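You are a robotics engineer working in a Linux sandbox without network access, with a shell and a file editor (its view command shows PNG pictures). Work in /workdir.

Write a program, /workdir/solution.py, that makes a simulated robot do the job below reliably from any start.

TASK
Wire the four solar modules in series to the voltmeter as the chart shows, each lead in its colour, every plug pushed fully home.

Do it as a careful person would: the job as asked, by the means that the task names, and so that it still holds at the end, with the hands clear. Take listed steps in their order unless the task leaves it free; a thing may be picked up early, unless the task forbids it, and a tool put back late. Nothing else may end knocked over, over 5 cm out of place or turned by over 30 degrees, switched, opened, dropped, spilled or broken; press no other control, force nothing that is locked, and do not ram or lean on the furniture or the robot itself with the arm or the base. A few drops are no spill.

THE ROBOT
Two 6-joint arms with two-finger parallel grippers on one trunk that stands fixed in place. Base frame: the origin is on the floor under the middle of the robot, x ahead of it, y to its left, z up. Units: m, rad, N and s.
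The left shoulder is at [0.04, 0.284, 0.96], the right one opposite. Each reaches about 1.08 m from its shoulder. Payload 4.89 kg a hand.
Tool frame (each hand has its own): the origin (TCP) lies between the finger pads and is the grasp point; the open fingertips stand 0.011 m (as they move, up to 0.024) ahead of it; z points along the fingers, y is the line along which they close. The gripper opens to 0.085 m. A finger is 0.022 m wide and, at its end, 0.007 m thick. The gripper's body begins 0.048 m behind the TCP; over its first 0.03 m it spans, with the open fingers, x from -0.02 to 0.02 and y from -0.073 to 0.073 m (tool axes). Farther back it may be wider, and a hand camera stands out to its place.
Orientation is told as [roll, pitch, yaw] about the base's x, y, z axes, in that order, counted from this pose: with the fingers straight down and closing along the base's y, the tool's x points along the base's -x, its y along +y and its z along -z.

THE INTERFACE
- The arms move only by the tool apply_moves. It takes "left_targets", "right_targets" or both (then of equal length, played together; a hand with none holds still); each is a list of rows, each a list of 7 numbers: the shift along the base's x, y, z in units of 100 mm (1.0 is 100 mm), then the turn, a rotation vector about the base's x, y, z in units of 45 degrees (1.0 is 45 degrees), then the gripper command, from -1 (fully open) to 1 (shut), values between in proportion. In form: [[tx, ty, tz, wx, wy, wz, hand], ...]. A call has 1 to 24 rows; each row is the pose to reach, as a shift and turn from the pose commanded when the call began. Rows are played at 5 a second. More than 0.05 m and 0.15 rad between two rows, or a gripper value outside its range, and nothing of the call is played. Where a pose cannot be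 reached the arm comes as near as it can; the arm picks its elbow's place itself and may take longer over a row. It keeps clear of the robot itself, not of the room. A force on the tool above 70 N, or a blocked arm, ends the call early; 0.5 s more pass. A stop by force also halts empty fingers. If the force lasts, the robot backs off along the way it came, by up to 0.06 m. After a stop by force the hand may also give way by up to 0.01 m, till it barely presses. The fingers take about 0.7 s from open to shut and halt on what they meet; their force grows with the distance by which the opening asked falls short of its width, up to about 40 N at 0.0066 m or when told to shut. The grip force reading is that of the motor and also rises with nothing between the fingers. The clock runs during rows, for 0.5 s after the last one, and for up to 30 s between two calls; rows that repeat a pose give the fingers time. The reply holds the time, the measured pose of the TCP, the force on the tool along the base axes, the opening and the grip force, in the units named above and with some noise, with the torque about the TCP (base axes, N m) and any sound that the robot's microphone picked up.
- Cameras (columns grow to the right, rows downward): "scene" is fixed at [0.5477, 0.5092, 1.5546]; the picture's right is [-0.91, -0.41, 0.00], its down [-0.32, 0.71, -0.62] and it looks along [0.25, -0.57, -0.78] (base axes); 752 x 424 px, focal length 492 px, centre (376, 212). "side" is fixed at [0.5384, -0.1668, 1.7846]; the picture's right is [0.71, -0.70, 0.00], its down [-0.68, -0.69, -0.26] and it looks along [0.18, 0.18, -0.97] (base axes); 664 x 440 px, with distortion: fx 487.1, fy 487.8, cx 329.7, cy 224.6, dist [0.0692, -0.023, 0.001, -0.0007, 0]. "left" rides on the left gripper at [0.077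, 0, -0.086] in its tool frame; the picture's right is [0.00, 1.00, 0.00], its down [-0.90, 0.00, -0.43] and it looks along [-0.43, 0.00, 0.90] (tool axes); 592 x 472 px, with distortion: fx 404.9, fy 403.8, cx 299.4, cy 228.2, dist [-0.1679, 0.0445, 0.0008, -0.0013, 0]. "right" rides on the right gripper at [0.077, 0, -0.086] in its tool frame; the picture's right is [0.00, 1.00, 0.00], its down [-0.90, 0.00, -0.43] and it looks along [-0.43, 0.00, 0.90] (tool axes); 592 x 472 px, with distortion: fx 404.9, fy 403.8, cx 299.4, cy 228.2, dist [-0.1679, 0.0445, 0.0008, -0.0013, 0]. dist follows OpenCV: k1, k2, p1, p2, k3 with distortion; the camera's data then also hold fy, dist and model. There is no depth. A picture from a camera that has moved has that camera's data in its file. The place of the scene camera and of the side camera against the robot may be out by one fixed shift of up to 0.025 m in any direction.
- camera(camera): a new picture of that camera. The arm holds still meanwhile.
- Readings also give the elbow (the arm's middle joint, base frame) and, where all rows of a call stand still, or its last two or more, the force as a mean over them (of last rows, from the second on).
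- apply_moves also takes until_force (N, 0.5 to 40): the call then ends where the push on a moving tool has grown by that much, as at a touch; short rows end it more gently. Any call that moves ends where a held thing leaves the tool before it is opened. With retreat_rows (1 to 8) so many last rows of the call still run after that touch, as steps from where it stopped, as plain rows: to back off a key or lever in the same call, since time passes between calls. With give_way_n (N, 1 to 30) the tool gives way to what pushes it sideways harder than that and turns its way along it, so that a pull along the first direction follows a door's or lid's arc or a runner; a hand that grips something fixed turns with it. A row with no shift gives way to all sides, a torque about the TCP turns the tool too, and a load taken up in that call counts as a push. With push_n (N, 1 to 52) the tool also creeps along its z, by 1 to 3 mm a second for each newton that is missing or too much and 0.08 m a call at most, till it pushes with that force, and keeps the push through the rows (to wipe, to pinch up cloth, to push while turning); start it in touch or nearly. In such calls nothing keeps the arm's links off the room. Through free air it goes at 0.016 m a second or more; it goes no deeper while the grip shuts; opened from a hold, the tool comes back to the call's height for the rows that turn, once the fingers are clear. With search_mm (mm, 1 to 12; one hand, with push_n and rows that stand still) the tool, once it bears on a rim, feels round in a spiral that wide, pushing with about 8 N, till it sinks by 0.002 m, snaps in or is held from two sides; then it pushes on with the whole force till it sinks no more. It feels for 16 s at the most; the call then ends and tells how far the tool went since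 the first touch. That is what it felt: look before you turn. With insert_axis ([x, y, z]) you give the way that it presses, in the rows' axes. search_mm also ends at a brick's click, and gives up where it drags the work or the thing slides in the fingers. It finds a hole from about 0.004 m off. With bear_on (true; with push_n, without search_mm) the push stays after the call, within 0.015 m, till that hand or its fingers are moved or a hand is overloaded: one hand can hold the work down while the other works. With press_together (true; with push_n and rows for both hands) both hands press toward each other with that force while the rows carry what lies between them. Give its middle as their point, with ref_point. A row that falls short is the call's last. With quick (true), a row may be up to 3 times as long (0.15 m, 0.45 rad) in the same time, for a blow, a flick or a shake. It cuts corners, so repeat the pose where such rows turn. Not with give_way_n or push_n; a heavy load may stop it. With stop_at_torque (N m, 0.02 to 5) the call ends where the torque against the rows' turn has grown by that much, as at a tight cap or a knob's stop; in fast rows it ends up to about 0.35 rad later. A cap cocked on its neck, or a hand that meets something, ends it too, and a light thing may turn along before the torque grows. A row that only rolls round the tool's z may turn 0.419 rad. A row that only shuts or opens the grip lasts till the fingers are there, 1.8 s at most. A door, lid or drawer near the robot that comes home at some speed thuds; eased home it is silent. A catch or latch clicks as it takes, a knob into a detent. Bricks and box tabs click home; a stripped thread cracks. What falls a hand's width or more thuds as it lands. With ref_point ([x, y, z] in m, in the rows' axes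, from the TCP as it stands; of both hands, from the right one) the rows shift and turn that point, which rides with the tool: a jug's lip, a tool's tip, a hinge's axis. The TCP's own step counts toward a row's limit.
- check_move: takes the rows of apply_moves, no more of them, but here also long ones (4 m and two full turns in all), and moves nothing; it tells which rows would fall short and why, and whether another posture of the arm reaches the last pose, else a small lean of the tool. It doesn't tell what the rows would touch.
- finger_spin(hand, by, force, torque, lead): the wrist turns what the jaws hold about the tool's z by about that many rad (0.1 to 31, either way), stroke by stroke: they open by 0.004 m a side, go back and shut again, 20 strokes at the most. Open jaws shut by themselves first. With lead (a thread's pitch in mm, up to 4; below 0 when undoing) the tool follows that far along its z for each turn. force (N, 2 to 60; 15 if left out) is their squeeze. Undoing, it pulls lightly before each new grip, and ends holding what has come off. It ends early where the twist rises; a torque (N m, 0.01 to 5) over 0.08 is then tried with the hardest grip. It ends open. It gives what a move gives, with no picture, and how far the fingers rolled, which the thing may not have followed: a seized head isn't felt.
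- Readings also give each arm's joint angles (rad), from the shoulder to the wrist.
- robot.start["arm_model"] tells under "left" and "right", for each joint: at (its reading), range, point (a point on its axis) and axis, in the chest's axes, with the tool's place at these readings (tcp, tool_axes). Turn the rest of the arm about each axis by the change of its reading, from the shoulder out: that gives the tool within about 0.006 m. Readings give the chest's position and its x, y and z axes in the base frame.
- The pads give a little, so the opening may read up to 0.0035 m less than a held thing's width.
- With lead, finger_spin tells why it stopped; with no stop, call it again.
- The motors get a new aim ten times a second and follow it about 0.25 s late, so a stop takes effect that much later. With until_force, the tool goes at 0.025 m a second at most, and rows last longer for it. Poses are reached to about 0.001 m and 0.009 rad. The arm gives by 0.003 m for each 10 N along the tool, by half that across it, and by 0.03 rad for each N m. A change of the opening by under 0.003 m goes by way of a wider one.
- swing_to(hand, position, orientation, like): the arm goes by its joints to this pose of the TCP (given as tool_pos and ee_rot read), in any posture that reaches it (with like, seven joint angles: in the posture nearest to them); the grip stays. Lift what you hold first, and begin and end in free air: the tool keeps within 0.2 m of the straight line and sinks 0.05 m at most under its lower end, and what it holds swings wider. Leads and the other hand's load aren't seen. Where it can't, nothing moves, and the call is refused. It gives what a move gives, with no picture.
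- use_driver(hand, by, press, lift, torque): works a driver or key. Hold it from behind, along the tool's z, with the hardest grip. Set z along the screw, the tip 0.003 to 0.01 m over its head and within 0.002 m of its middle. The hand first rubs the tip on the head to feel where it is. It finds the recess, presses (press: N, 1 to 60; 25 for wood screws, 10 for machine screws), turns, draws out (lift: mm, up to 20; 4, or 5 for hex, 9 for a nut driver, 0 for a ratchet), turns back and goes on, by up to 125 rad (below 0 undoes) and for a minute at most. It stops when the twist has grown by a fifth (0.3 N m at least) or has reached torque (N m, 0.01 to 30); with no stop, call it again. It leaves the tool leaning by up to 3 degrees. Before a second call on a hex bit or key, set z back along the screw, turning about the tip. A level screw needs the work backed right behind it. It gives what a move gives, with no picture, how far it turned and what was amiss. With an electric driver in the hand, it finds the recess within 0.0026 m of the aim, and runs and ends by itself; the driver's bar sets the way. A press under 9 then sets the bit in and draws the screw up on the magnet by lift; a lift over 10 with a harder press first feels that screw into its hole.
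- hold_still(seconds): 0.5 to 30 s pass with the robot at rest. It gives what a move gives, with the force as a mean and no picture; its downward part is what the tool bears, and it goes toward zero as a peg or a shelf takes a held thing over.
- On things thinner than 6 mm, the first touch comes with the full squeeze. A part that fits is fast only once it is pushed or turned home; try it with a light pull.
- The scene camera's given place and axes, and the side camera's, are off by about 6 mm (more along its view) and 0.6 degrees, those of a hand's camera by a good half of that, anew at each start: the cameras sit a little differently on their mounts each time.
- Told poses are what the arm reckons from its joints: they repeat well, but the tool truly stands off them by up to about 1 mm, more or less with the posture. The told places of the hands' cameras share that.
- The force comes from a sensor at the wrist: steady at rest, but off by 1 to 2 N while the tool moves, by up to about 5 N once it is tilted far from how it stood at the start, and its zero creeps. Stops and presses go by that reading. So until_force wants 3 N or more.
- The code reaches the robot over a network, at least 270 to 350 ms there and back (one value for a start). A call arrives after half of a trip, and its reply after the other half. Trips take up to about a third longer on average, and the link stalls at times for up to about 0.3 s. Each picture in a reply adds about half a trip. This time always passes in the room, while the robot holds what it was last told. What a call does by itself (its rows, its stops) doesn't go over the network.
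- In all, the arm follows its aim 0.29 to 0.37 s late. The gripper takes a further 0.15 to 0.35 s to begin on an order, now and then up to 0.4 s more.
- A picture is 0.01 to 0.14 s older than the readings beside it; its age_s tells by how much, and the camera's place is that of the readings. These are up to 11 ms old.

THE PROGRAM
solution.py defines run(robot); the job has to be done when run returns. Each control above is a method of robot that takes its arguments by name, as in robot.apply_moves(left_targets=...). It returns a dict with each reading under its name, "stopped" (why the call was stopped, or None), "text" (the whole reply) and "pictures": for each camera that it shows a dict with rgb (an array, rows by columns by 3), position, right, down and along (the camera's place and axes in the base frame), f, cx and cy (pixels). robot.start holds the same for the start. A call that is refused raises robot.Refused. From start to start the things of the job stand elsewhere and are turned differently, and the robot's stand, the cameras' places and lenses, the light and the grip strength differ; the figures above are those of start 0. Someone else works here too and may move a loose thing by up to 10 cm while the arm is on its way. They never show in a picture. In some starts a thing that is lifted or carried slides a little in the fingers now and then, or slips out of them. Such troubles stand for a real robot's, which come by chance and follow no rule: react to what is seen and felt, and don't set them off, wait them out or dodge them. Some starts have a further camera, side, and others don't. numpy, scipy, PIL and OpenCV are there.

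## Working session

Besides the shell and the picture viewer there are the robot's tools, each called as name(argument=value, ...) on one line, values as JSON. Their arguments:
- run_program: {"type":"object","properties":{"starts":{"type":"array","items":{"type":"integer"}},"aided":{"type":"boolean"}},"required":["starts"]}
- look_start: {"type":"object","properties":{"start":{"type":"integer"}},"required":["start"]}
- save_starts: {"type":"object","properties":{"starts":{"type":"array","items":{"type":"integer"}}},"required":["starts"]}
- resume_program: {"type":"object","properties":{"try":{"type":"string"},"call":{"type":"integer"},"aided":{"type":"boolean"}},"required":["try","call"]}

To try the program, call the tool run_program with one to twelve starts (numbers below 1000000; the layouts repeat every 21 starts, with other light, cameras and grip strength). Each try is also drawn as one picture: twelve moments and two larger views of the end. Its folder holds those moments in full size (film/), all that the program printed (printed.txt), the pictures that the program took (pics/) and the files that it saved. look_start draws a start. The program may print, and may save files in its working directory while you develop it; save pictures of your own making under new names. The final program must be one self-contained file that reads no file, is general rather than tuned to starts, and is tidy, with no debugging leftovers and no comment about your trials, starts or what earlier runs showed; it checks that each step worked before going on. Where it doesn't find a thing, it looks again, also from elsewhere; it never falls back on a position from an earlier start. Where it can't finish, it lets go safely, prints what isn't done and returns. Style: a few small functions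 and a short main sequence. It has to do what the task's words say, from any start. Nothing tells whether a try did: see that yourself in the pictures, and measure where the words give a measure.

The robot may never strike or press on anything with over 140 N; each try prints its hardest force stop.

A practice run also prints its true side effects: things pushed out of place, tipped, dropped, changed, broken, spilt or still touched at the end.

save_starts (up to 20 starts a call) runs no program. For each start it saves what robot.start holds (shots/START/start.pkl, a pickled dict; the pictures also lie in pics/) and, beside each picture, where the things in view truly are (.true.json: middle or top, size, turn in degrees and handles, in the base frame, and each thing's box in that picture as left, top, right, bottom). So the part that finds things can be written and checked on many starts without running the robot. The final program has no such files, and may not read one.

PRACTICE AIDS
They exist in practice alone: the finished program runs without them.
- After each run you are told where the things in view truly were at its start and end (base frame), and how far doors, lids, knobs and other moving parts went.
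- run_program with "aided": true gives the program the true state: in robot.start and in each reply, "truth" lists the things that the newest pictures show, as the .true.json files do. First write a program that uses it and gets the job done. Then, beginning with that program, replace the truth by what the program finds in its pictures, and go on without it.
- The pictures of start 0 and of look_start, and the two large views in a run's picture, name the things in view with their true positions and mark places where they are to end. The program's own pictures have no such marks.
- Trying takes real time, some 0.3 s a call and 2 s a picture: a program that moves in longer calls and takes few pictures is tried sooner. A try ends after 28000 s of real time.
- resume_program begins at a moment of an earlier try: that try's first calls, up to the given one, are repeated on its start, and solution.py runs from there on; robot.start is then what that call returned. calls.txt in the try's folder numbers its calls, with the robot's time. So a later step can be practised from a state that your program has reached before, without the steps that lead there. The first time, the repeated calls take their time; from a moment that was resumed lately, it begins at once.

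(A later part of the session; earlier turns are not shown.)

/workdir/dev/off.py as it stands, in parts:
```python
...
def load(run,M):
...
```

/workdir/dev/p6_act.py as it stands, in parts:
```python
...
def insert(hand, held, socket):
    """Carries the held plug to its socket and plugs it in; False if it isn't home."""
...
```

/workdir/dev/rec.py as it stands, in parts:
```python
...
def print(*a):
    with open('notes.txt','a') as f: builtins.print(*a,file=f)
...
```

View /workdir/runs/013_start3161/film.png

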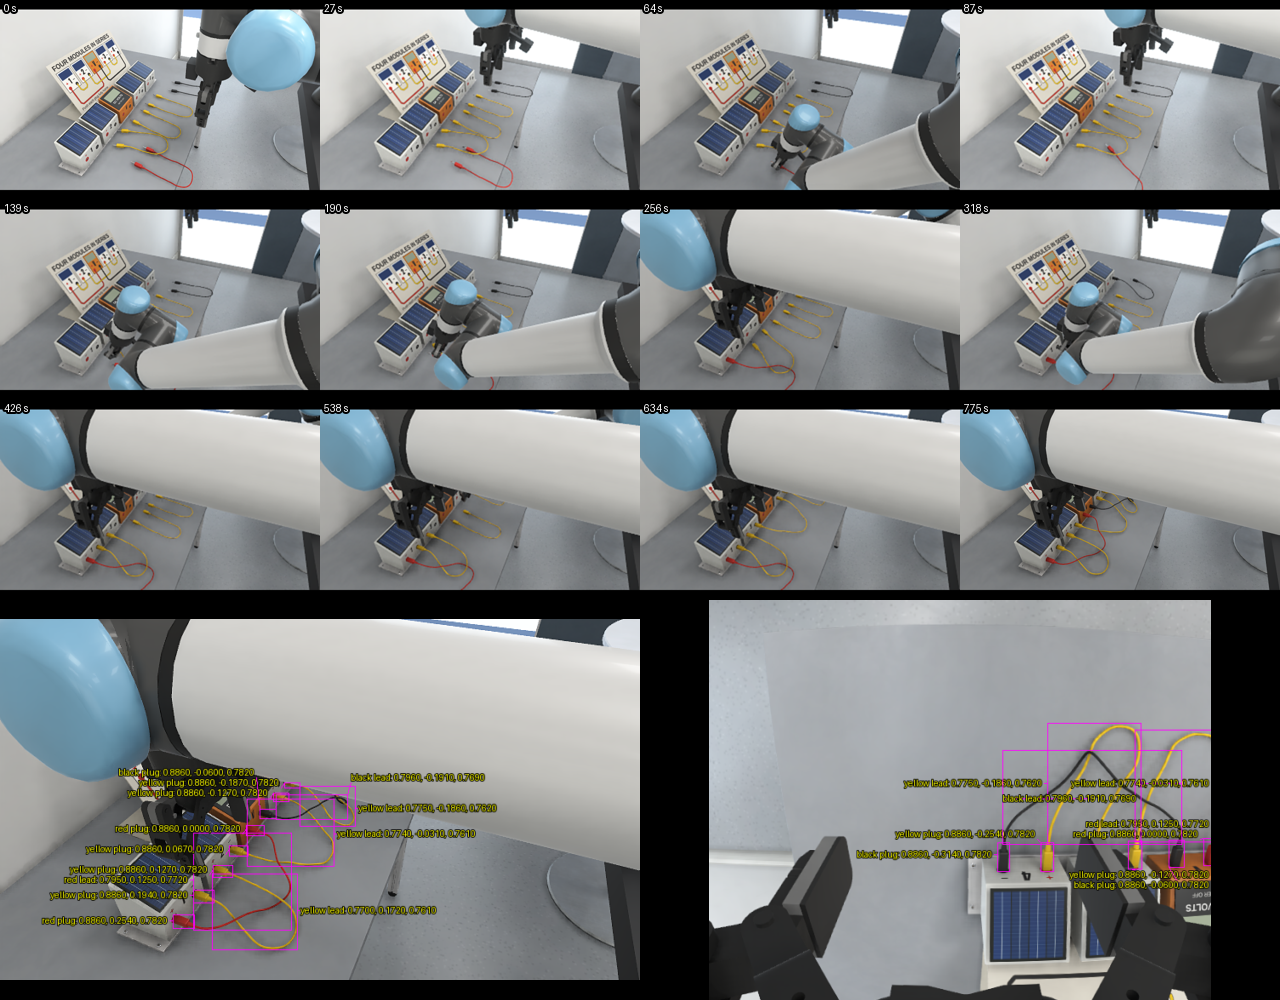

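run_program(starts=[4201,4202,4204,4206,4208,4214,4216,4217,4219,5266,5264,5254])

```text
start 4201: the program ran to its end; ended at 704 s after 235 calls; force stops 0; side effects: none; picture: runs/014_start4201/film.png
truly, at the start (base frame, m): red lead middle [0.626, 0.115, 0.743]; red plug middle [0.728, 0.194, 0.746], turned -71.0 degrees; red plug middle [0.752, 0.117, 0.747], turned -70.0 degrees; yellow lead middle [0.741, 0.114, 0.743]; yellow plug middle [0.856, 0.169, 0.746], turned -83.0 degrees; yellow plug middle [0.866, 0.089, 0.746], turned -83.0 degrees; yellow lead middle [0.698, -0.024, 0.743]; yellow plug middle [0.825, -0.024, 0.746], turned -109.0 degrees; yellow plug middle [0.8, -0.1, 0.746], turned -109.0 degrees; yellow lead middle [0.674, -0.172, 0.743]; yellow plug middle [0.802, -0.171, 0.746], turned -108.0 degrees; yellow plug middle [0.777, -0.248, 0.746], turned -108.0 degrees; black lead middle [0.676, -0.361, 0.743]; black plug middle [0.79, -0.303, 0.746], turned -81.0 degrees; black plug middle [0.802, -0.382, 0.746], turned -81.0 degrees
truly, at the end (base frame, m): red lead middle [0.79, 0.119, 0.766]; red plug middle [0.886, 0.0, 0.782], turned -90.0 degrees; red plug middle [0.886, 0.253, 0.782], turned -90.0 degrees; yellow lead middle [0.784, 0.129, 0.76]; yellow plug middle [0.886, 0.194, 0.782], turned -90.0 degrees; yellow plug middle [0.886, 0.127, 0.782], turned -90.0 degrees; yellow lead middle [0.774, -0.031, 0.761]; yellow plug middle [0.886, 0.066, 0.782], turned -90.0 degrees; yellow plug middle [0.886, -0.127, 0.782], turned -90.0 degrees; yellow lead middle [0.771, -0.198, 0.761]; yellow plug middle [0.886, -0.187, 0.782], turned -90.0 degrees; yellow plug middle [0.886, -0.254, 0.782],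 turned -90.0 degrees; black lead middle [0.79, -0.192, 0.775]; black plug middle [0.886, -0.314, 0.782], turned -90.0 degrees; black plug middle [0.886, -0.06, 0.782], turned -90.0 degrees

start 4202: the program ran to its end; ended at 754 s after 253 calls; force stops 0; side effects: none; picture: runs/014_start4202/film.png
truly, at the start (base frame, m): red lead middle [0.574, 0.174, 0.738]; red plug middle [0.694, 0.216, 0.746], turned -90.0 degrees; red plug middle [0.695, 0.136, 0.747], turned -90.0 degrees; yellow lead middle [0.702, 0.111, 0.743]; yellow plug middle [0.823, 0.136, 0.746], turned -93.0 degrees; yellow plug middle [0.819, 0.056, 0.746], turned -93.0 degrees; yellow lead middle [0.671, -0.082, 0.743]; yellow plug middle [0.779, -0.014, 0.746], turned -76.0 degrees; yellow plug middle [0.798, -0.092, 0.746], turned -79.0 degrees; yellow lead middle [0.67, -0.153, 0.744]; yellow plug middle [0.798, -0.14, 0.746], turned -99.0 degrees; yellow plug middle [0.779, -0.219, 0.746], turned -104.0 degrees; black lead middle [0.591, -0.319, 0.741]; black plug middle [0.711, -0.273, 0.746], turned -87.0 degrees; black plug middle [0.715, -0.353, 0.746], turned -87.0 degrees
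truly, at the end (base frame, m): red lead middle [0.794, 0.125, 0.771]; red plug middle [0.886, 0.0, 0.782], turned -90.0 degrees; red plug middle [0.886, 0.254, 0.782], turned -90.0 degrees; yellow lead middle [0.769, 0.169, 0.761]; yellow plug middle [0.886, 0.194, 0.782], turned -90.0 degrees; yellow plug middle [0.886, 0.127, 0.782], turned -90.0 degrees; yellow lead middle [0.777, -0.044, 0.76]; yellow plug middle [0.886, 0.067, 0.782], turned -90.0 degrees; yellow plug middle [0.886, -0.127, 0.782], turned -90.0 degrees; yellow lead middle [0.781, -0.177, 0.763]; yellow plug middle [0.886, -0.187, 0.782], turned -90.0 degrees; yellow plug middle [0.886, -0.254, 0.782], turned -90.0 degrees; black lead middle [0.792, -0.187, 0.77]; black plug middle [0.886, -0.314, 0.782], turned -90.0 degrees; black plug middle [0.886, -0.06, 0.782], turned -90.0 degrees

start 4204: the program ran to its end; ended at 883 s after 290 calls; force stops 0; side effects: none; picture: runs/014_start4204/film.png
truly, at the start (base frame, m): red lead middle [0.599, 0.258, 0.742]; red plug middle [0.723, 0.288, 0.746], turned -95.0 degrees; red plug middle [0.716, 0.208, 0.746], turned -95.0 degrees; yellow lead middle [0.696, 0.1, 0.743]; yellow plug middle [0.823, 0.121, 0.746], turned -99.0 degrees; yellow plug middle [0.81, 0.042, 0.746], turned -99.0 degrees; yellow lead middle [0.718, -0.144, 0.743]; yellow plug middle [0.84, -0.106, 0.746], turned -92.0 degrees; yellow plug middle [0.839, -0.186, 0.746], turned -91.0 degrees; yellow lead middle [0.625, -0.149, 0.743]; yellow plug middle [0.749, -0.117, 0.747], turned -92.0 degrees; yellow plug middle [0.744, -0.195, 0.746], turned -93.0 degrees; black lead middle [0.671, -0.262, 0.743]; black plug middle [0.795, -0.294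, 0.746], turned -123.0 degrees; black plug middle [0.752, -0.362, 0.746], turned -123.0 degrees
truly, at the end (base frame, m): red lead middle [0.791, 0.121, 0.766]; red plug middle [0.886, 0.0, 0.782], turned -90.0 degrees; red plug middle [0.886, 0.254, 0.782], turned -90.0 degrees; yellow lead middle [0.784, 0.126, 0.76]; yellow plug middle [0.886, 0.194, 0.782], turned -90.0 degrees; yellow plug middle [0.886, 0.127, 0.782], turned -90.0 degrees; yellow lead middle [0.798, -0.049, 0.766]; yellow plug middle [0.886, -0.127, 0.782], turned -90.0 degrees; yellow plug middle [0.886, 0.067, 0.782], turned -90.0 degrees; yellow lead middle [0.79, -0.167, 0.766]; yellow plug middle [0.886, -0.187, 0.782], turned -90.0 degrees; yellow plug middle [0.886, -0.254, 0.782], turned -90.0 degrees; black lead middle [0.795, -0.184, 0.772]; black plug middle [0.886, -0.314, 0.782], turned -90.0 degrees; black plug middle [0.886, -0.06, 0.782], turned -90.0 degrees

start 4206: the program ran to its end; ended at 831 s after 271 calls; force stops 0; side effects: none; picture: runs/014_start4206/film.png
truly, at the start (base frame, m): red lead middle [0.665, 0.188, 0.743]; red plug middle [0.785, 0.232, 0.746], turned -88.0 degrees; red plug middle [0.787, 0.152, 0.746], turned -88.0 degrees; yellow lead middle [0.625, -0.07, 0.743]; yellow plug middle [0.735, -0.005, 0.746], turned -78.0 degrees; yellow plug middle [0.752, -0.083, 0.746], turned -78.0 degrees; yellow lead middle [0.708, -0.172, 0.743]; yellow plug middle [0.842, -0.151, 0.746], turned -101.0 degrees; yellow plug middle [0.812, -0.233, 0.746], turned -91.0 degrees; yellow lead middle [0.723, -0.243, 0.744]; yellow plug middle [0.841, -0.194, 0.746], turned -86.0 degrees; yellow plug middle [0.847, -0.273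, 0.746], turned -86.0 degrees; black lead middle [0.715, -0.43, 0.743]; black plug middle [0.828, -0.37, 0.746], turned -80.0 degrees; black plug middle [0.841, -0.449, 0.746], turned -80.0 degrees
truly, at the end (base frame, m): red lead middle [0.793, 0.081, 0.771]; red plug middle [0.886, -0.05, 0.782], turned -90.0 degrees; red plug middle [0.886, 0.204, 0.782], turned -90.0 degrees; yellow lead middle [0.774, 0.08, 0.762]; yellow plug middle [0.886, 0.144, 0.782], turned -90.0 degrees; yellow plug middle [0.886, 0.077, 0.782], turned -90.0 degrees; yellow lead middle [0.776, -0.086, 0.764]; yellow plug middle [0.886, -0.177, 0.782], turned -90.0 degrees; yellow plug middle [0.886, 0.017, 0.782], turned 90.0 degrees; yellow lead middle [0.782, -0.228, 0.764]; yellow plug middle [0.886, -0.237, 0.782], turned -90.0 degrees; yellow plug middle [0.886, -0.304, 0.782], turned -90.0 degrees; black lead middle [0.793, -0.239, 0.77]; black plug middle [0.886, -0.364, 0.782], turned -90.0 degrees; black plug middle [0.886, -0.11, 0.782], turned -90.0 degrees

start 4208: the program ran to its end; ended at 655 s after 217 calls; force stops 0; side effects: none; picture: runs/014_start4208/film.png
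truly, at the start (base frame, m): red lead middle [0.73, 0.266, 0.743]; red plug middle [0.818, 0.358, 0.746], turned -62.0 degrees; red plug middle [0.856, 0.288, 0.746], turned -62.0 degrees; yellow lead middle [0.635, 0.044, 0.743]; yellow plug middle [0.762, 0.048, 0.746], turned -106.0 degrees; yellow plug middle [0.74, -0.029, 0.746], turned -107.0 degrees; yellow lead middle [0.734, 0.05, 0.743]; yellow plug middle [0.859, 0.076, 0.746], turned -96.0 degrees; yellow plug middle [0.851, -0.003, 0.746], turned -96.0 degrees; yellow lead middle [0.7, -0.171, 0.743]; yellow plug middle [0.814, -0.113, 0.746], turned -81.0 degrees; yellow plug middle [0.826, -0.192, 0.746], turned -81.0 degrees; black lead middle [0.737, -0.336, 0.743]; black plug middle [0.862, -0.309, 0.746], turned -96.0 degrees; black plug middle [0.853, -0.389, 0.746], turned -96.0 degrees
truly, at the end (base frame, m): red lead middle [0.796, 0.132, 0.769]; red plug middle [0.886, 0.0, 0.782], turned -90.0 degrees; red plug middle [0.886, 0.254, 0.782], turned -90.0 degrees; yellow lead middle [0.775, -0.03, 0.76]; yellow plug middle [0.886, 0.067, 0.782], turned -90.0 degrees; yellow plug middle [0.886, -0.127, 0.782], turned -90.0 degrees; yellow lead middle [0.774, 0.129, 0.762]; yellow plug middle [0.886, 0.194, 0.782], turned -90.0 degrees; yellow plug middle [0.886, 0.127, 0.782], turned -90.0 degrees; yellow lead middle [0.773, -0.191, 0.761]; yellow plug middle [0.886, -0.187, 0.782], turned -90.0 degrees; yellow plug middle [0.886, -0.254, 0.782], turned -90.0 degrees; black lead middle [0.792, -0.192, 0.77]; black plug middle [0.886, -0.314, 0.782], turned -90.0 degrees; black plug middle [0.886, -0.06, 0.782], turned -90.0 degrees

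start 4214: the program ran to its end; ended at 767 s after 254 calls; force stops 0; side effects: none; picture: runs/014_start4214/film.png
truly, at the start (base frame, m): red lead middle [0.652, 0.332, 0.743]; red plug middle [0.775, 0.364, 0.746], turned -94.0 degrees; red plug middle [0.77, 0.284, 0.746], turned -94.0 degrees; yellow lead middle [0.622, 0.041, 0.744]; yellow plug middle [0.745, 0.081, 0.746], turned -91.0 degrees; yellow plug middle [0.742, 0.003, 0.747], turned -88.0 degrees; yellow lead middle [0.698, 0.098, 0.743]; yellow plug middle [0.815, 0.16, 0.746], turned -80.0 degrees; yellow plug middle [0.819, 0.081, 0.746], turned -78.0 degrees; yellow lead middle [0.716, 0.009, 0.744]; yellow plug middle [0.839, -0.017, 0.746], turned -117.0 degrees; yellow plug middle [0.803, -0.086, 0.746], turned -121.0 degrees; black lead middle [0.675, -0.348, 0.743]; black plug middle [0.774, -0.268, 0.746], turned -69.0 degrees; black plug middle [0.802, -0.342, 0.746], turned -69.0 degrees
truly, at the end (base frame, m): red lead middle [0.794, 0.176, 0.771]; red plug middle [0.886, 0.05, 0.782], turned -90.0 degrees; red plug middle [0.886, 0.304, 0.782], turned -90.0 degrees; yellow lead middle [0.773, 0.02, 0.761]; yellow plug middle [0.884, 0.117, 0.782], turned -90.0 degrees; yellow plug middle [0.886, -0.077, 0.782], turned -90.0 degrees; yellow lead middle [0.85, 0.145, 0.769]; yellow plug middle [0.886, 0.244, 0.782], turned -90.0 degrees; yellow plug middle [0.886, 0.177, 0.782], turned -90.0 degrees; yellow lead middle [0.773, -0.143, 0.761]; yellow plug middle [0.886, -0.137, 0.782], turned -90.0 degrees; yellow plug middle [0.886, -0.204, 0.782], turned -90.0 degrees; black lead middle [0.791, -0.141, 0.772]; black plug middle [0.886, -0.264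, 0.782], turned -90.0 degrees; black plug middle [0.886, -0.01, 0.782], turned -90.0 degrees

start 4216: the program ran to its end; ended at 842 s after 272 calls; force stops 0; side effects: none; picture: runs/014_start4216/film.png
truly, at the start (base frame, m): red lead middle [0.603, 0.157, 0.742]; red plug middle [0.714, 0.219, 0.746], turned -79.0 degrees; red plug middle [0.729, 0.141, 0.746], turned -79.0 degrees; yellow lead middle [0.716, 0.192, 0.748]; yellow plug middle [0.841, 0.209, 0.746], turned -101.0 degrees; yellow plug middle [0.825, 0.131, 0.746], turned -101.0 degrees; yellow lead middle [0.726, 0.062, 0.743]; yellow plug middle [0.85, 0.095, 0.746], turned -94.0 degrees; yellow plug middle [0.845, 0.015, 0.746], turned -94.0 degrees; yellow lead middle [0.683, -0.104, 0.743]; yellow plug middle [0.806, -0.138, 0.746], turned -124.0 degrees; yellow plug middle [0.762, -0.205, 0.746], turned -124.0 degrees; black lead middle [0.673, -0.272, 0.743]; black plug middle [0.8, -0.261, 0.746], turned -104.0 degrees; black plug middle [0.781, -0.339, 0.746], turned -104.0 degrees
truly, at the end (base frame, m): red lead middle [0.822, 0.106, 0.773]; red plug middle [0.886, 0.0, 0.782], turned -90.0 degrees; red plug middle [0.886, 0.253, 0.782], turned -90.0 degrees; yellow lead middle [0.784, 0.121, 0.763]; yellow plug middle [0.886, 0.194, 0.782], turned -90.0 degrees; yellow plug middle [0.886, 0.127, 0.782], turned -90.0 degrees; yellow lead middle [0.774, -0.03, 0.761]; yellow plug middle [0.886, 0.067, 0.782], turned -90.0 degrees; yellow plug middle [0.886, -0.127, 0.782], turned -90.0 degrees; yellow lead middle [0.776, -0.184, 0.762]; yellow plug middle [0.886, -0.187, 0.782], turned -90.0 degrees; yellow plug middle [0.886, -0.254, 0.782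], turned -90.0 degrees; black lead middle [0.795, -0.19, 0.769]; black plug middle [0.886, -0.314, 0.782], turned -90.0 degrees; black plug middle [0.886, -0.06, 0.782], turned -90.0 degrees

start 4217: the program ran to its end; ended at 716 s after 236 calls; force stops 0; side effects: none; picture: runs/014_start4217/film.png
truly, at the start (base frame, m): red lead middle [0.728, 0.208, 0.743]; red plug middle [0.822, 0.294, 0.746], turned -66.0 degrees; red plug middle [0.855, 0.221, 0.746], turned -66.0 degrees; yellow lead middle [0.695, 0.053, 0.743]; yellow plug middle [0.781, 0.149, 0.746], turned -57.0 degrees; yellow plug middle [0.819, 0.079, 0.746], turned -62.0 degrees; yellow lead middle [0.671, -0.069, 0.743]; yellow plug middle [0.792, -0.018, 0.746], turned -82.0 degrees; yellow plug middle [0.791, -0.095, 0.746], turned -88.0 degrees; yellow lead middle [0.684, -0.204, 0.743]; yellow plug middle [0.795, -0.14, 0.746], turned -78.0 degrees; yellow plug middle [0.811, -0.218, 0.746], turned -78.0 degrees; black lead middle [0.754, -0.447, 0.743]; black plug middle [0.835, -0.348, 0.746], turned -57.0 degrees; black plug middle [0.878, -0.415, 0.746], turned -57.0 degrees
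truly, at the end (base frame, m): red lead middle [0.797, 0.132, 0.769]; red plug middle [0.886, 0.0, 0.782], turned -90.0 degrees; red plug middle [0.886, 0.254, 0.782], turned -90.0 degrees; yellow lead middle [0.774, 0.128, 0.761]; yellow plug middle [0.886, 0.194, 0.782], turned -90.0 degrees; yellow plug middle [0.886, 0.127, 0.782], turned -90.0 degrees; yellow lead middle [0.775, -0.03, 0.76]; yellow plug middle [0.886, 0.067, 0.782], turned -90.0 degrees; yellow plug middle [0.886, -0.127, 0.782], turned -90.0 degrees; yellow lead middle [0.77, -0.198, 0.761]; yellow plug middle [0.886, -0.187, 0.782], turned -90.0 degrees; yellow plug middle [0.886, -0.254, 0.782], turned -90.0 degrees; black lead middle [0.79, -0.192, 0.774]; black plug middle [0.886, -0.314, 0.782], turned -90.0 degrees; black plug middle [0.886, -0.06, 0.782], turned -90.0 degrees

start 4219: the program ran to its end; ended at 767 s after 258 calls; force stops 0; side effects: none; picture: runs/014_start4219/film.png
truly, at the start (base frame, m): red lead middle [0.757, 0.373, 0.743]; red plug middle [0.883, 0.355, 0.746], turned -116.0 degrees; red plug middle [0.847, 0.284, 0.746], turned -116.0 degrees; yellow lead middle [0.727, 0.235, 0.743]; yellow plug middle [0.854, 0.218, 0.746], turned -116.0 degrees; yellow plug middle [0.819, 0.146, 0.746], turned -116.0 degrees; yellow lead middle [0.723, 0.041, 0.743]; yellow plug middle [0.838, 0.097, 0.746], turned -82.0 degrees; yellow plug middle [0.848, 0.018, 0.746], turned -82.0 degrees; yellow lead middle [0.638, -0.046, 0.743]; yellow plug middle [0.765, -0.035, 0.746], turned -103.0 degrees; yellow plug middle [0.747, -0.113, 0.746], turned -103.0 degrees; black lead middle [0.687, -0.305, 0.743]; black plug middle [0.807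, -0.261, 0.746], turned -88.0 degrees; black plug middle [0.809, -0.341, 0.746], turned -88.0 degrees
truly, at the end (base frame, m): red lead middle [0.792, 0.127, 0.77]; red plug middle [0.886, 0.0, 0.782], turned -90.0 degrees; red plug middle [0.886, 0.254, 0.782], turned -90.0 degrees; yellow lead middle [0.768, 0.154, 0.76]; yellow plug middle [0.886, 0.194, 0.782], turned -90.0 degrees; yellow plug middle [0.886, 0.127, 0.782], turned -90.0 degrees; yellow lead middle [0.774, -0.03, 0.761]; yellow plug middle [0.886, 0.067, 0.782], turned -90.0 degrees; yellow plug middle [0.886, -0.127, 0.782], turned -90.0 degrees; yellow lead middle [0.767, -0.218, 0.76]; yellow plug middle [0.886, -0.187, 0.782], turned -90.0 degrees; yellow plug middle [0.886, -0.254, 0.782], turned -90.0 degrees; black lead middle [0.794, -0.189, 0.77]; black plug middle [0.886, -0.314, 0.782], turned -90.0 degrees; black plug middle [0.886, -0.061, 0.782], turned -90.0 degrees

start 5266: the program ran to its end; ended at 823 s after 273 calls; force stops 0; side effects: none; picture: runs/014_start5266/film.png
truly, at the start (base frame, m): red lead middle [0.603, 0.157, 0.742]; red plug middle [0.714, 0.219, 0.746], turned -79.0 degrees; red plug middle [0.729, 0.141, 0.746], turned -79.0 degrees; yellow lead middle [0.716, 0.192, 0.748]; yellow plug middle [0.841, 0.209, 0.746], turned -101.0 degrees; yellow plug middle [0.825, 0.131, 0.746], turned -101.0 degrees; yellow lead middle [0.726, 0.062, 0.743]; yellow plug middle [0.85, 0.095, 0.746], turned -94.0 degrees; yellow plug middle [0.845, 0.015, 0.746], turned -94.0 degrees; yellow lead middle [0.683, -0.104, 0.743]; yellow plug middle [0.806, -0.138, 0.746], turned -124.0 degrees; yellow plug middle [0.762, -0.205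, 0.746], turned -124.0 degrees; black lead middle [0.673, -0.272, 0.743]; black plug middle [0.8, -0.261, 0.746], turned -104.0 degrees; black plug middle [0.781, -0.339, 0.746], turned -104.0 degrees
truly, at the end (base frame, m): red lead middle [0.832, 0.107, 0.771]; red plug middle [0.886, 0.0, 0.782], turned -90.0 degrees; red plug middle [0.886, 0.254, 0.782], turned -90.0 degrees; yellow lead middle [0.789, 0.115, 0.763]; yellow plug middle [0.886, 0.194, 0.782], turned -90.0 degrees; yellow plug middle [0.886, 0.127, 0.782], turned -90.0 degrees; yellow lead middle [0.775, -0.032, 0.759]; yellow plug middle [0.886, 0.067, 0.782], turned -90.0 degrees; yellow plug middle [0.886, -0.127, 0.782], turned -90.0 degrees; yellow lead middle [0.774, -0.19, 0.761]; yellow plug middle [0.886, -0.187, 0.782], turned -90.0 degrees; yellow plug middle [0.886, -0.254, 0.782], turned -90.0 degrees; black lead middle [0.792, -0.191, 0.77]; black plug middle [0.886, -0.314, 0.782], turned -90.0 degrees; black plug middle [0.886, -0.06, 0.782], turned -90.0 degrees

start 5264: the program ran to its end; ended at 858 s after 278 calls; force stops 0; side effects: none; picture: runs/014_start5264/film.png
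truly, at the start (base frame, m): red lead middle [0.652, 0.332, 0.743]; red plug middle [0.775, 0.364, 0.746], turned -94.0 degrees; red plug middle [0.77, 0.284, 0.746], turned -94.0 degrees; yellow lead middle [0.622, 0.041, 0.744]; yellow plug middle [0.745, 0.081, 0.746], turned -91.0 degrees; yellow plug middle [0.742, 0.003, 0.747], turned -88.0 degrees; yellow lead middle [0.698, 0.098, 0.743]; yellow plug middle [0.815, 0.16, 0.746], turned -80.0 degrees; yellow plug middle [0.819, 0.081, 0.746], turned -78.0 degrees; yellow lead middle [0.716, 0.009, 0.744]; yellow plug middle [0.839, -0.017, 0.746], turned -117.0 degrees; yellow plug middle [0.803, -0.086, 0.746], turned -121.0 degrees; black lead middle [0.675, -0.348, 0.743]; black plug middle [0.774, -0.268, 0.746], turned -69.0 degrees; black plug middle [0.802, -0.342, 0.746], turned -69.0 degrees
truly, at the end (base frame, m): red lead middle [0.792, 0.177, 0.771]; red plug middle [0.886, 0.05, 0.782], turned -90.0 degrees; red plug middle [0.886, 0.304, 0.782], turned -90.0 degrees; yellow lead middle [0.777, 0.034, 0.761]; yellow plug middle [0.886, 0.117, 0.782], turned -90.0 degrees; yellow plug middle [0.886, -0.077, 0.782], turned -90.0 degrees; yellow lead middle [0.781, 0.167, 0.762]; yellow plug middle [0.886, 0.244, 0.782], turned -90.0 degrees; yellow plug middle [0.886, 0.177, 0.782], turned -90.0 degrees; yellow lead middle [0.773, -0.142, 0.761]; yellow plug middle [0.886, -0.137, 0.782], turned -90.0 degrees; yellow plug middle [0.886, -0.204, 0.782], turned -90.0 degrees; black lead middle [0.792, -0.14, 0.773]; black plug middle [0.886, -0.264, 0.782], turned -90.0 degrees; black plug middle [0.886, -0.01, 0.782], turned -90.0 degrees

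start 5254: the program ran to its end; ended at 747 s after 253 calls; force stops 0; side effects: none; picture: runs/014_start5254/film.png
truly, at the start (base frame, m): red lead middle [0.599, 0.258, 0.742]; red plug middle [0.723, 0.288, 0.746], turned -95.0 degrees; red plug middle [0.716, 0.208, 0.746], turned -95.0 degrees; yellow lead middle [0.696, 0.1, 0.743]; yellow plug middle [0.822, 0.121, 0.746], turned -99.0 degrees; yellow plug middle [0.81, 0.042, 0.746], turned -99.0 degrees; yellow lead middle [0.718, -0.144, 0.743]; yellow plug middle [0.84, -0.106, 0.746], turned -92.0 degrees; yellow plug middle [0.839, -0.186, 0.746], turned -91.0 degrees; yellow lead middle [0.626, -0.149, 0.743]; yellow plug middle [0.749, -0.117, 0.747], turned -92.0 degrees; yellow plug middle [0.744, -0.194, 0.746], turned -93.0 degrees; black lead middle [0.671, -0.262, 0.743]; black plug middle [0.795, -0.294, 0.746], turned -123.0 degrees; black plug middle [0.752, -0.361, 0.746], turned -123.0 degrees
truly, at the end (base frame, m): red lead middle [0.789, 0.121, 0.765]; red plug middle [0.886, 0.0, 0.782], turned -90.0 degrees; red plug middle [0.886, 0.254, 0.782], turned -90.0 degrees; yellow lead middle [0.784, 0.125, 0.761]; yellow plug middle [0.886, 0.194, 0.782], turned -90.0 degrees; yellow plug middle [0.886, 0.127, 0.782], turned -90.0 degrees; yellow lead middle [0.798, -0.049, 0.765]; yellow plug middle [0.886, -0.127, 0.782], turned -90.0 degrees; yellow plug middle [0.886, 0.067, 0.782], turned -90.0 degrees; yellow lead middle [0.791, -0.166, 0.764]; yellow plug middle [0.885, -0.187, 0.782], turned -90.0 degrees; yellow plug middle [0.886, -0.254, 0.782], turned -90.0 degrees; black lead middle [0.794, -0.184, 0.772]; black plug middle [0.886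, -0.314, 0.782], turned -90.0 degrees; black plug middle [0.886, -0.06, 0.782], turned -90.0 degrees
```

```bash
cd /workdir && wc -c runs/014*/printed.txt | tail -1; sed -n 46,84p runs/013_start3161/calls.txt | tr '\n' ';'; ls runs/013_start3161/pics | head -70 | tr '\n' ' '
```

```text
0 total
46 120.4 s apply_moves;47 120.8 s camera;48 126.7 s apply_moves;49 128.4 s apply_moves;50 132.5 s apply_moves;51 139.4 s apply_moves;52 141.2 s apply_moves;53 143.5 s apply_moves;54 146.1 s apply_moves;55 146.4 s camera;56 146.9 s camera;57 149.5 s apply_moves;58 149.8 s camera;59 150.3 s camera;60 152.9 s apply_moves;61 153.3 s camera;62 153.9 s camera;63 177.2 s apply_moves;64 177.6 s camera;65 183.7 s apply_moves;66 185.5 s apply_moves;67 189.6 s apply_moves;68 194.6 s apply_moves;69 198.4 s apply_moves;70 201.9 s apply_moves;71 203.5 s apply_moves;72 205.7 s apply_moves;73 208.7 s apply_moves;74 209.0 s camera;75 209.6 s camera;76 212.2 s apply_moves;77 212.5 s camera;78 213.1 s camera;79 215.6 s apply_moves;80 216.0 s camera;81 216.5 s camera;82 238.6 s apply_moves;83 239.0 s camera;84 245.1 s apply_moves;000_left.json 000_left.png 000_right.json 000_right.png 000_scene.json 000_scene.png 000_side.json 000_side.png 002_left.json 002_left.png 003_right.json 003_right.png 006_left.json 006_left.png 007_right.json 007_right.png 009_left.json 009_left.png 010_right.json 010_right.png 013_left.json 013_left.png 014_right.json 014_right.png 016_left.json 016_left.png 017_right.json 017_right.png 020_left.json 020_left.png 021_right.json 021_right.png 023_left.json 023_left.png 024_right.json 024_right.png 027_left.json 027_left.png 028_right.json 028_right.png 031_left.json 031_left.png 032_right.json 032_right.png 035_left.json 035_left.png 049_left.json 049_left.png 050_right.json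 050_right.png 052_left.json 052_left.png 053_right.json 053_right.png 056_left.json 056_left.png 057_right.json 057_right.png 060_left.json 060_left.png 070_left.json 070_left.png 071_right.json 071_right.png 074_left.json 074_left.png 075_right.json 075_right.png 077_left.json 077_left.png 
```

View /workdir/runs/014_start4214/film.png

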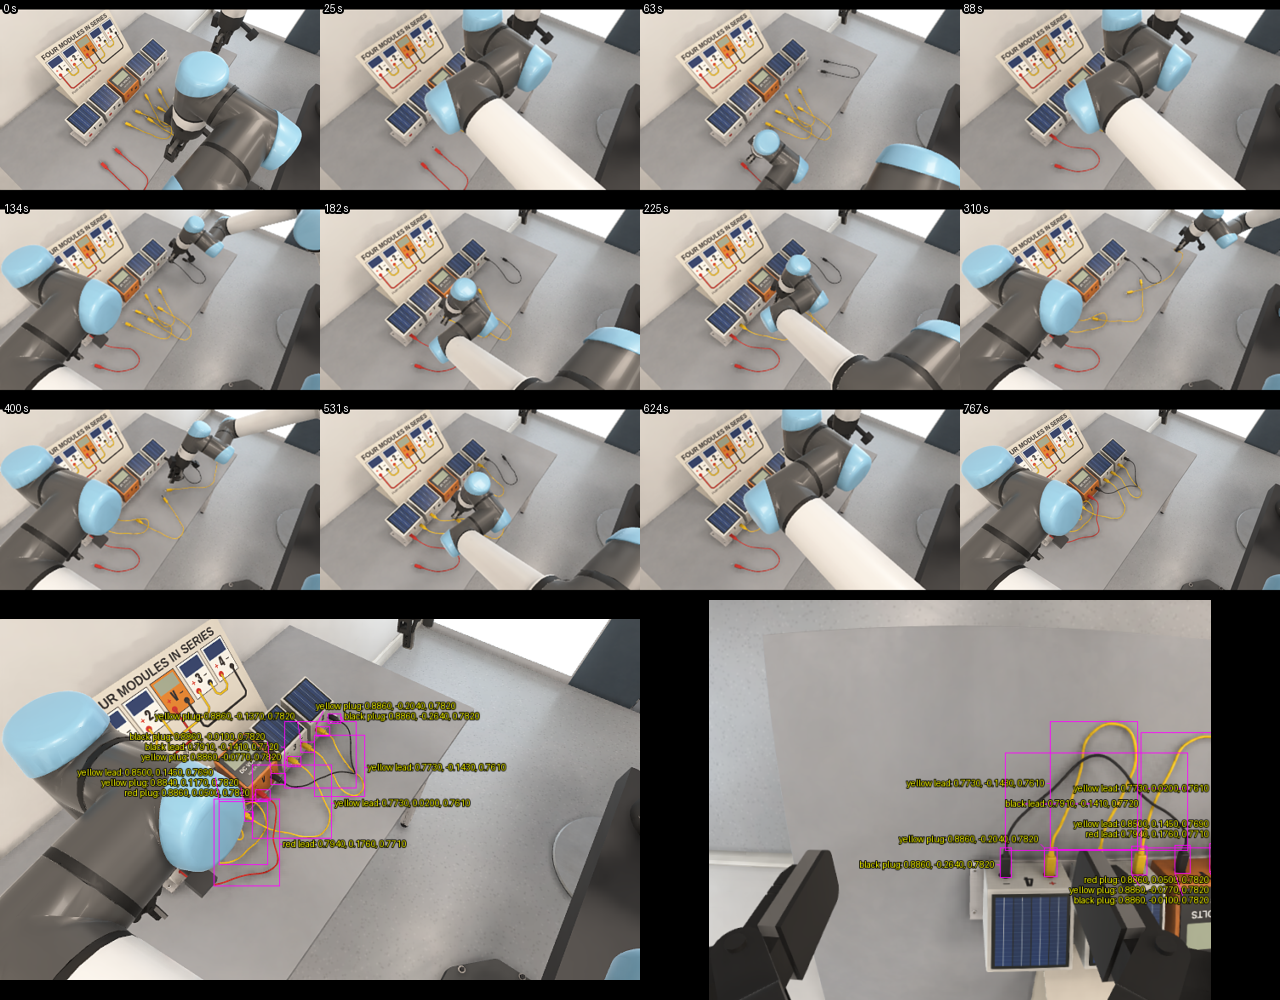

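```bash
cd /workdir && ls runs/014_start4214/pics/*.png | tail -44 | xargs -n1 basename | tr '\n' ' '; echo; cat dev/off.py; cat $(ls runs/014_start4214/pics/*.json | tail -1)
```

```text
167_left.png 168_right.png 171_right.png 182_left.png 183_right.png 185_left.png 186_right.png 188_left.png 189_right.png 192_right.png 203_left.png 204_right.png 206_left.png 207_right.png 209_left.png 210_right.png 213_left.png 225_left.png 226_right.png 228_left.png 229_right.png 231_left.png 232_right.png 235_right.png 246_left.png 247_right.png 249_left.png 250_right.png 252_left.png 253_right.png 255_left.png 266_left.png 267_right.png 269_left.png 270_right.png 273_left.png 274_right.png 276_right.png 287_left.png 288_right.png 290_left.png 291_right.png 293_left.png 294_right.png 
import os,sys,glob,pickle,re,cv2,numpy as np,types,ast,time
np.set_printoptions(precision=2,suppress=True,linewidth=170)
def module(*parts):
    m=types.ModuleType('m'); sys.modules['m']=m
    parts=parts or sorted(glob.glob('/workdir/dev/p[0-9]_*.py'))
    src=''.join(open(p).read() for p in parts); open('/workdir/tmp/_m.py','w').write(src)
    exec(compile(src,'/workdir/tmp/_m.py','exec'),m.__dict__); m.note=lambda *a:None; m.tag=lambda *a:None; return m
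def load(run,M):
    log=pickle.load(open(run+'/log.pkl','rb'))
    lines=list(open(run+('/notes.txt' if os.path.exists(run+'/notes.txt') else '/printed.txt')))
    vec=lambda l:np.array(ast.literal_eval(re.search(r'\[.*\]',l).group(0)))/1000
    old=[l for l in lines if l.startswith('rail')]
    if old:
        x=vec(old[-1]); f=x[:4]-[0,0,0.042,0]; cal={'left':np.r_[f,x[4:10]],'right':np.r_[f,x[10:]]}
    else: cal={n:vec([l for l in lines if l.startswith('cal '+n)][-1]) for n in('left','right')}
    start=pickle.load(open('/workdir/shots/0/start.pkl','rb'))
    def hand(c,state=None):
        h=M.Hand(types.SimpleNamespace(start=start),c,1 if c=='left' else -1); h.frame,h.mount=cal[c][:4],cal[c][4:]; h.read(state or start); return h
    def view(e):
        pic=dict(e['pic']); pic['rgb']=cv2.imdecode(pic['rgb'],1); h=hand(e['cam'],e['state']); v=M.View(h,pic); v.hand=h; return v
    y=round((cal['left'][1]+0.03)/0.05)*0.05-0.03
    view.hand=hand
    return log,np.array([0.8968,y,0.74]),view
def truth(es,origin):
    leads={}
    for e in es:
        key=None
        for t in e['truth']:
            if t['name'].endswith('lead'): key=(t['name'].split()[0],tuple(t['centre'])); key=next((k for k in leads if k[0]==key[0] and np.linalg.norm(np.subtract(k[1],key[1]))<0.004),key); leads.setdefault(key,[])
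            elif t['name'].endswith('plug') and key and t['name'].startswith(key[0]):
                if all(np.linalg.norm(np.subtract(t['centre'],q['centre']))>0.005 for v in leads.values() for q in v): leads[key].append(t)
    out=[]
    for i,(k,v) in enumerate(leads.items()):
        for t in v:
            yaw=(t['yaw']+90+180)%360-180; p=np.radians(t['tilt']-90); a=np.radians(yaw); d=np.array([np.cos(a)*np.cos(p),np.sin(a)*np.cos(p),np.sin(p)])
            c=np.array(t['centre']); c[2]=np.mean(t['foot_top_z']+[c[2]]); c=c-0.004*d-origin
            out.append(dict(colour=k[0],lead=i,place=c,yaw=yaw,pitch=t['tilt']-90,seated=bool(c[0]>-0.035 and c[2]>0.035)))
    return out
def surveys(log):
    out=[];cur=[]
    for e in log+[{'tag':''}]:
        if e['tag']=='survey':
            cur.append(e)
            if len(cur)==4: out.append(cur); cur=[]
        else: cur=[]
    return out
def top(vs,res=0.0015,z=0.005):
    xs=np.arange(0.03,-0.35,-res); ys=np.arange(0.48,-0.48,-res); P=np.stack(np.meshgrid(xs,ys,[z],indexing='ij'),-1)[:,:,0]
    out=np.zeros(P.shape,np.uint8); best=np.full(P.shape[:2],1e9)
    for v in vs:
        uv=v.project(P).astype(np.float32); im=cv2.remap(getattr(v,'canvas',v.picture['rgb']),uv[...,0],uv[...,1],cv2.INTER_LINEAR)
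        c=np.abs(uv[...,0]-300)+1000*((uv[...,1]<0)|((uv[...,1]>290)&(np.abs(uv[...,0]-300)>120)))
        out[c<best]=im[c<best]; best=np.minimum(best,c)
    return out[...,::-1].copy(), lambda p:(int(round((0.48-p[1])/res)),int(round((0.03-p[0])/res)))
def tile(ims,cols,name='/workdir/tmp/m.png',sc=1):
    ims=list(ims)
    while len(ims)%cols: ims.append(np.zeros_like(ims[0]))
    im=np.vstack([np.hstack(ims[i:i+cols]) for i in range(0,len(ims),cols)])
    cv2.imwrite(name,cv2.resize(im,None,fx=sc,fy=sc,interpolation=cv2.INTER_AREA) if sc!=1 else im)
def steps(log):
    out=[];cur=[]
    for e in log:
        if e['tag'] in('survey','more'): cur.append(e)
        if 'leads' in e: out.append(cur); cur=[]
    return out
def leads_of(M,es): return [tuple(M.Plug(p['colour'],p['place'],p['axes'],p['socket'],p['home'],wire=p['wire']) for p in l) for l in es[-1]['leads']]
def zoom(v,p,c,k=5,w=300):
    u=v.project(np.array(p)); A=np.array([[k,0,w/2-k*u[0]],[0,k,w/2-k*u[1]]]); im=cv2.warpAffine(v.picture['rgb'][...,::-1],A,(w,w),flags=cv2.INTER_CUBIC)
    B=A*[0.5,0.5,1]-[0,0,k/4]; m=cv2.warpAffine(np.float32(v.maps[c][0]),B,(w,w),borderValue=-5); h=cv2.warpAffine(np.float32(v.maps[c][1]),B,(w,w))
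    im[h>0.5]=im[h>0.5]*0.7+np.array([76,0,0]); im[np.abs(m)<0.12]=(0,255,0); return im
def surveys(log): return [[e for e in es if e['tag']=='survey'] for es in steps(log)]
{"position": [0.6533, -0.3212, 1.1853], "right": [-0.0019, 1.0, -0.0005], "down": [0.954, 0.002, 0.2999], "along": [0.2999, 0.0001, -0.954], "f": 404.9, "cx": 299.4, "cy": 228.2, "fy": 403.8, "dist": [-0.1679, 0.0445, 0.0008, -0.0013, 0], "model": "radial", "age_s": 0.098}
```

```bash
cd /workdir && cat > tmp/fin.py <<'E'
import sys,glob,json,cv2,numpy as np
def pics(run):
    out=[]
    for f in sorted(glob.glob('/workdir/runs/%s/pics/*.json'%run)):
        d=json.load(open(f)); d['file']=f[:-4]+'png'; d['cam']=f.split('_')[-1][:-5]; d['n']=int(f.split('/')[-1][:3])
        if d['n']: out.append(d)
    return out
def proj(d,P):
    R=np.array([d['right'],d['down'],d['along']]); L=(np.array(P,float)-d['position'])@R.T
    K=np.array([[d['f'],0,d['cx']],[0,d.get('fy',d['f']),d['cy']],[0,0,1]])
    return cv2.projectPoints(L.reshape(-1,1,3),np.zeros(3),np.zeros(3),K,np.array(d.get('dist',[0]*5),float))[0].reshape(np.shape(P)[:-1]+(2,))
def crop(d,P,k,w=420,h=420):
    u=proj(d,P); A=np.array([[-k,0,w/2+k*u[0]],[0,-k,h/2+k*u[1]]]); im=cv2.warpAffine(cv2.imread(d['file']),A,(w,h),flags=cv2.INTER_CUBIC)
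    cv2.putText(im,'%d'%d['n'],(5,20),0,0.6,(0,0,255),2); return im
def tile(ims,cols):
    while len(ims)%cols: ims.append(np.zeros_like(ims[0]))
    cv2.imwrite('/workdir/tmp/m.png',np.vstack([np.hstack(ims[i:i+cols]) for i in range(0,len(ims),cols)]))
E
python - <<'E'
import sys; sys.path.insert(0,'/workdir/tmp')
from fin import *
P=[d for d in pics('014_start4214') if d['cam']=='left']
ref=P[-2]; S=[d for d in P if np.linalg.norm(np.subtract(d['position'],ref['position']))<0.01]
print([d['n'] for d in S])
tile([crop(d,[0.8,0.13,0.76],1.3,400,340) for d in S[2:11]]+[crop(d,[0.886,0.117,0.782],5,400,340) for d in P[-3:]],4)
E
```

```text
[27, 53, 78, 101, 123, 143, 164, 185, 206, 228, 249, 269, 290]
```

View /workdir/tmp/m.png

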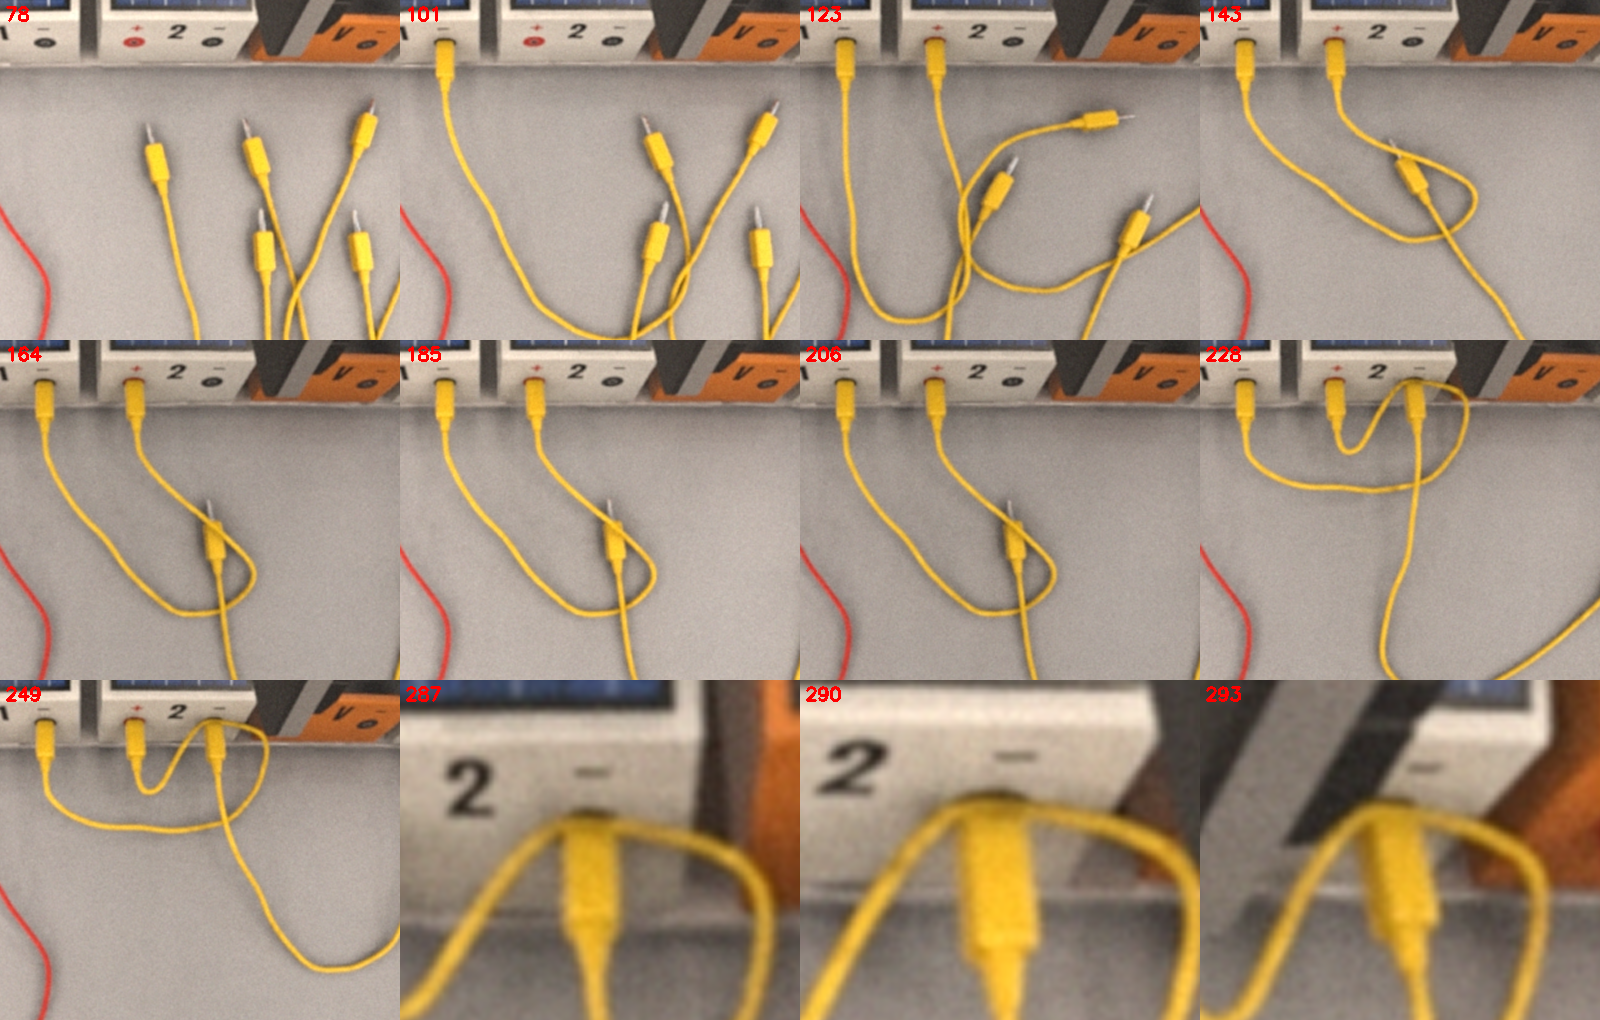

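```bash
cd /workdir && sed -n 160,200p runs/014_start4214/calls.txt | tr '\n' ';'; python - <<'E'
import sys,pickle; sys.path.insert(0,'/workdir/tmp')
from fin import *
ims=[cv2.resize(cv2.imread('/workdir/runs/014_start4214/pics/213_left.png')[::-1,::-1],(400,340))]
log=pickle.load(open('/workdir/runs/012_start2114/log.pkl','rb'))
A=[e for e in log if e['tag']=='aim']
ims+=[cv2.resize(cv2.imdecode(e['pic']['rgb'],1)[::-1,::-1,::-1],(400,340)) for e in (A[3],A[6],A[8])]
P=[d for d in pics('014_start5254') if d['cam']=='right']
ref=P[-2]; S=[d for d in P if np.linalg.norm(np.subtract(d['position'],ref['position']))<0.01]
tile(ims+[crop(d,[0.8,-0.17,0.76],1.3,400,340) for d in S[7:12]]+[crop(d,[0.886,-0.187,0.782],5,400,340) for d in P[-3:]],4)
E
```

```text
160 463.8 s camera;161 469.6 s apply_moves;162 471.3 s apply_moves;163 475.3 s apply_moves;164 488.2 s apply_moves;165 491.9 s apply_moves;166 495.2 s apply_moves;167 496.8 s apply_moves;168 498.9 s apply_moves;169 501.6 s apply_moves;170 501.9 s camera;171 502.4 s camera;172 504.8 s apply_moves;173 505.1 s camera;174 505.6 s camera;175 508.1 s apply_moves;176 508.3 s camera;177 508.8 s camera;178 531.2 s apply_moves;179 531.5 s camera;180 539.8 s apply_moves;181 541.3 s apply_moves;182 543.8 s apply_moves;183 547.7 s apply_moves;184 553.7 s apply_moves;185 557.4 s apply_moves;186 560.7 s apply_moves;187 562.2 s apply_moves;188 564.3 s apply_moves;189 567.0 s apply_moves;190 567.4 s camera;191 567.8 s camera;192 570.3 s apply_moves;193 570.5 s camera;194 571.0 s camera;195 573.5 s apply_moves;196 573.8 s camera;197 574.3 s camera;198 592.2 s apply_moves;199 592.5 s camera;200 598.3 s apply_moves;
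```

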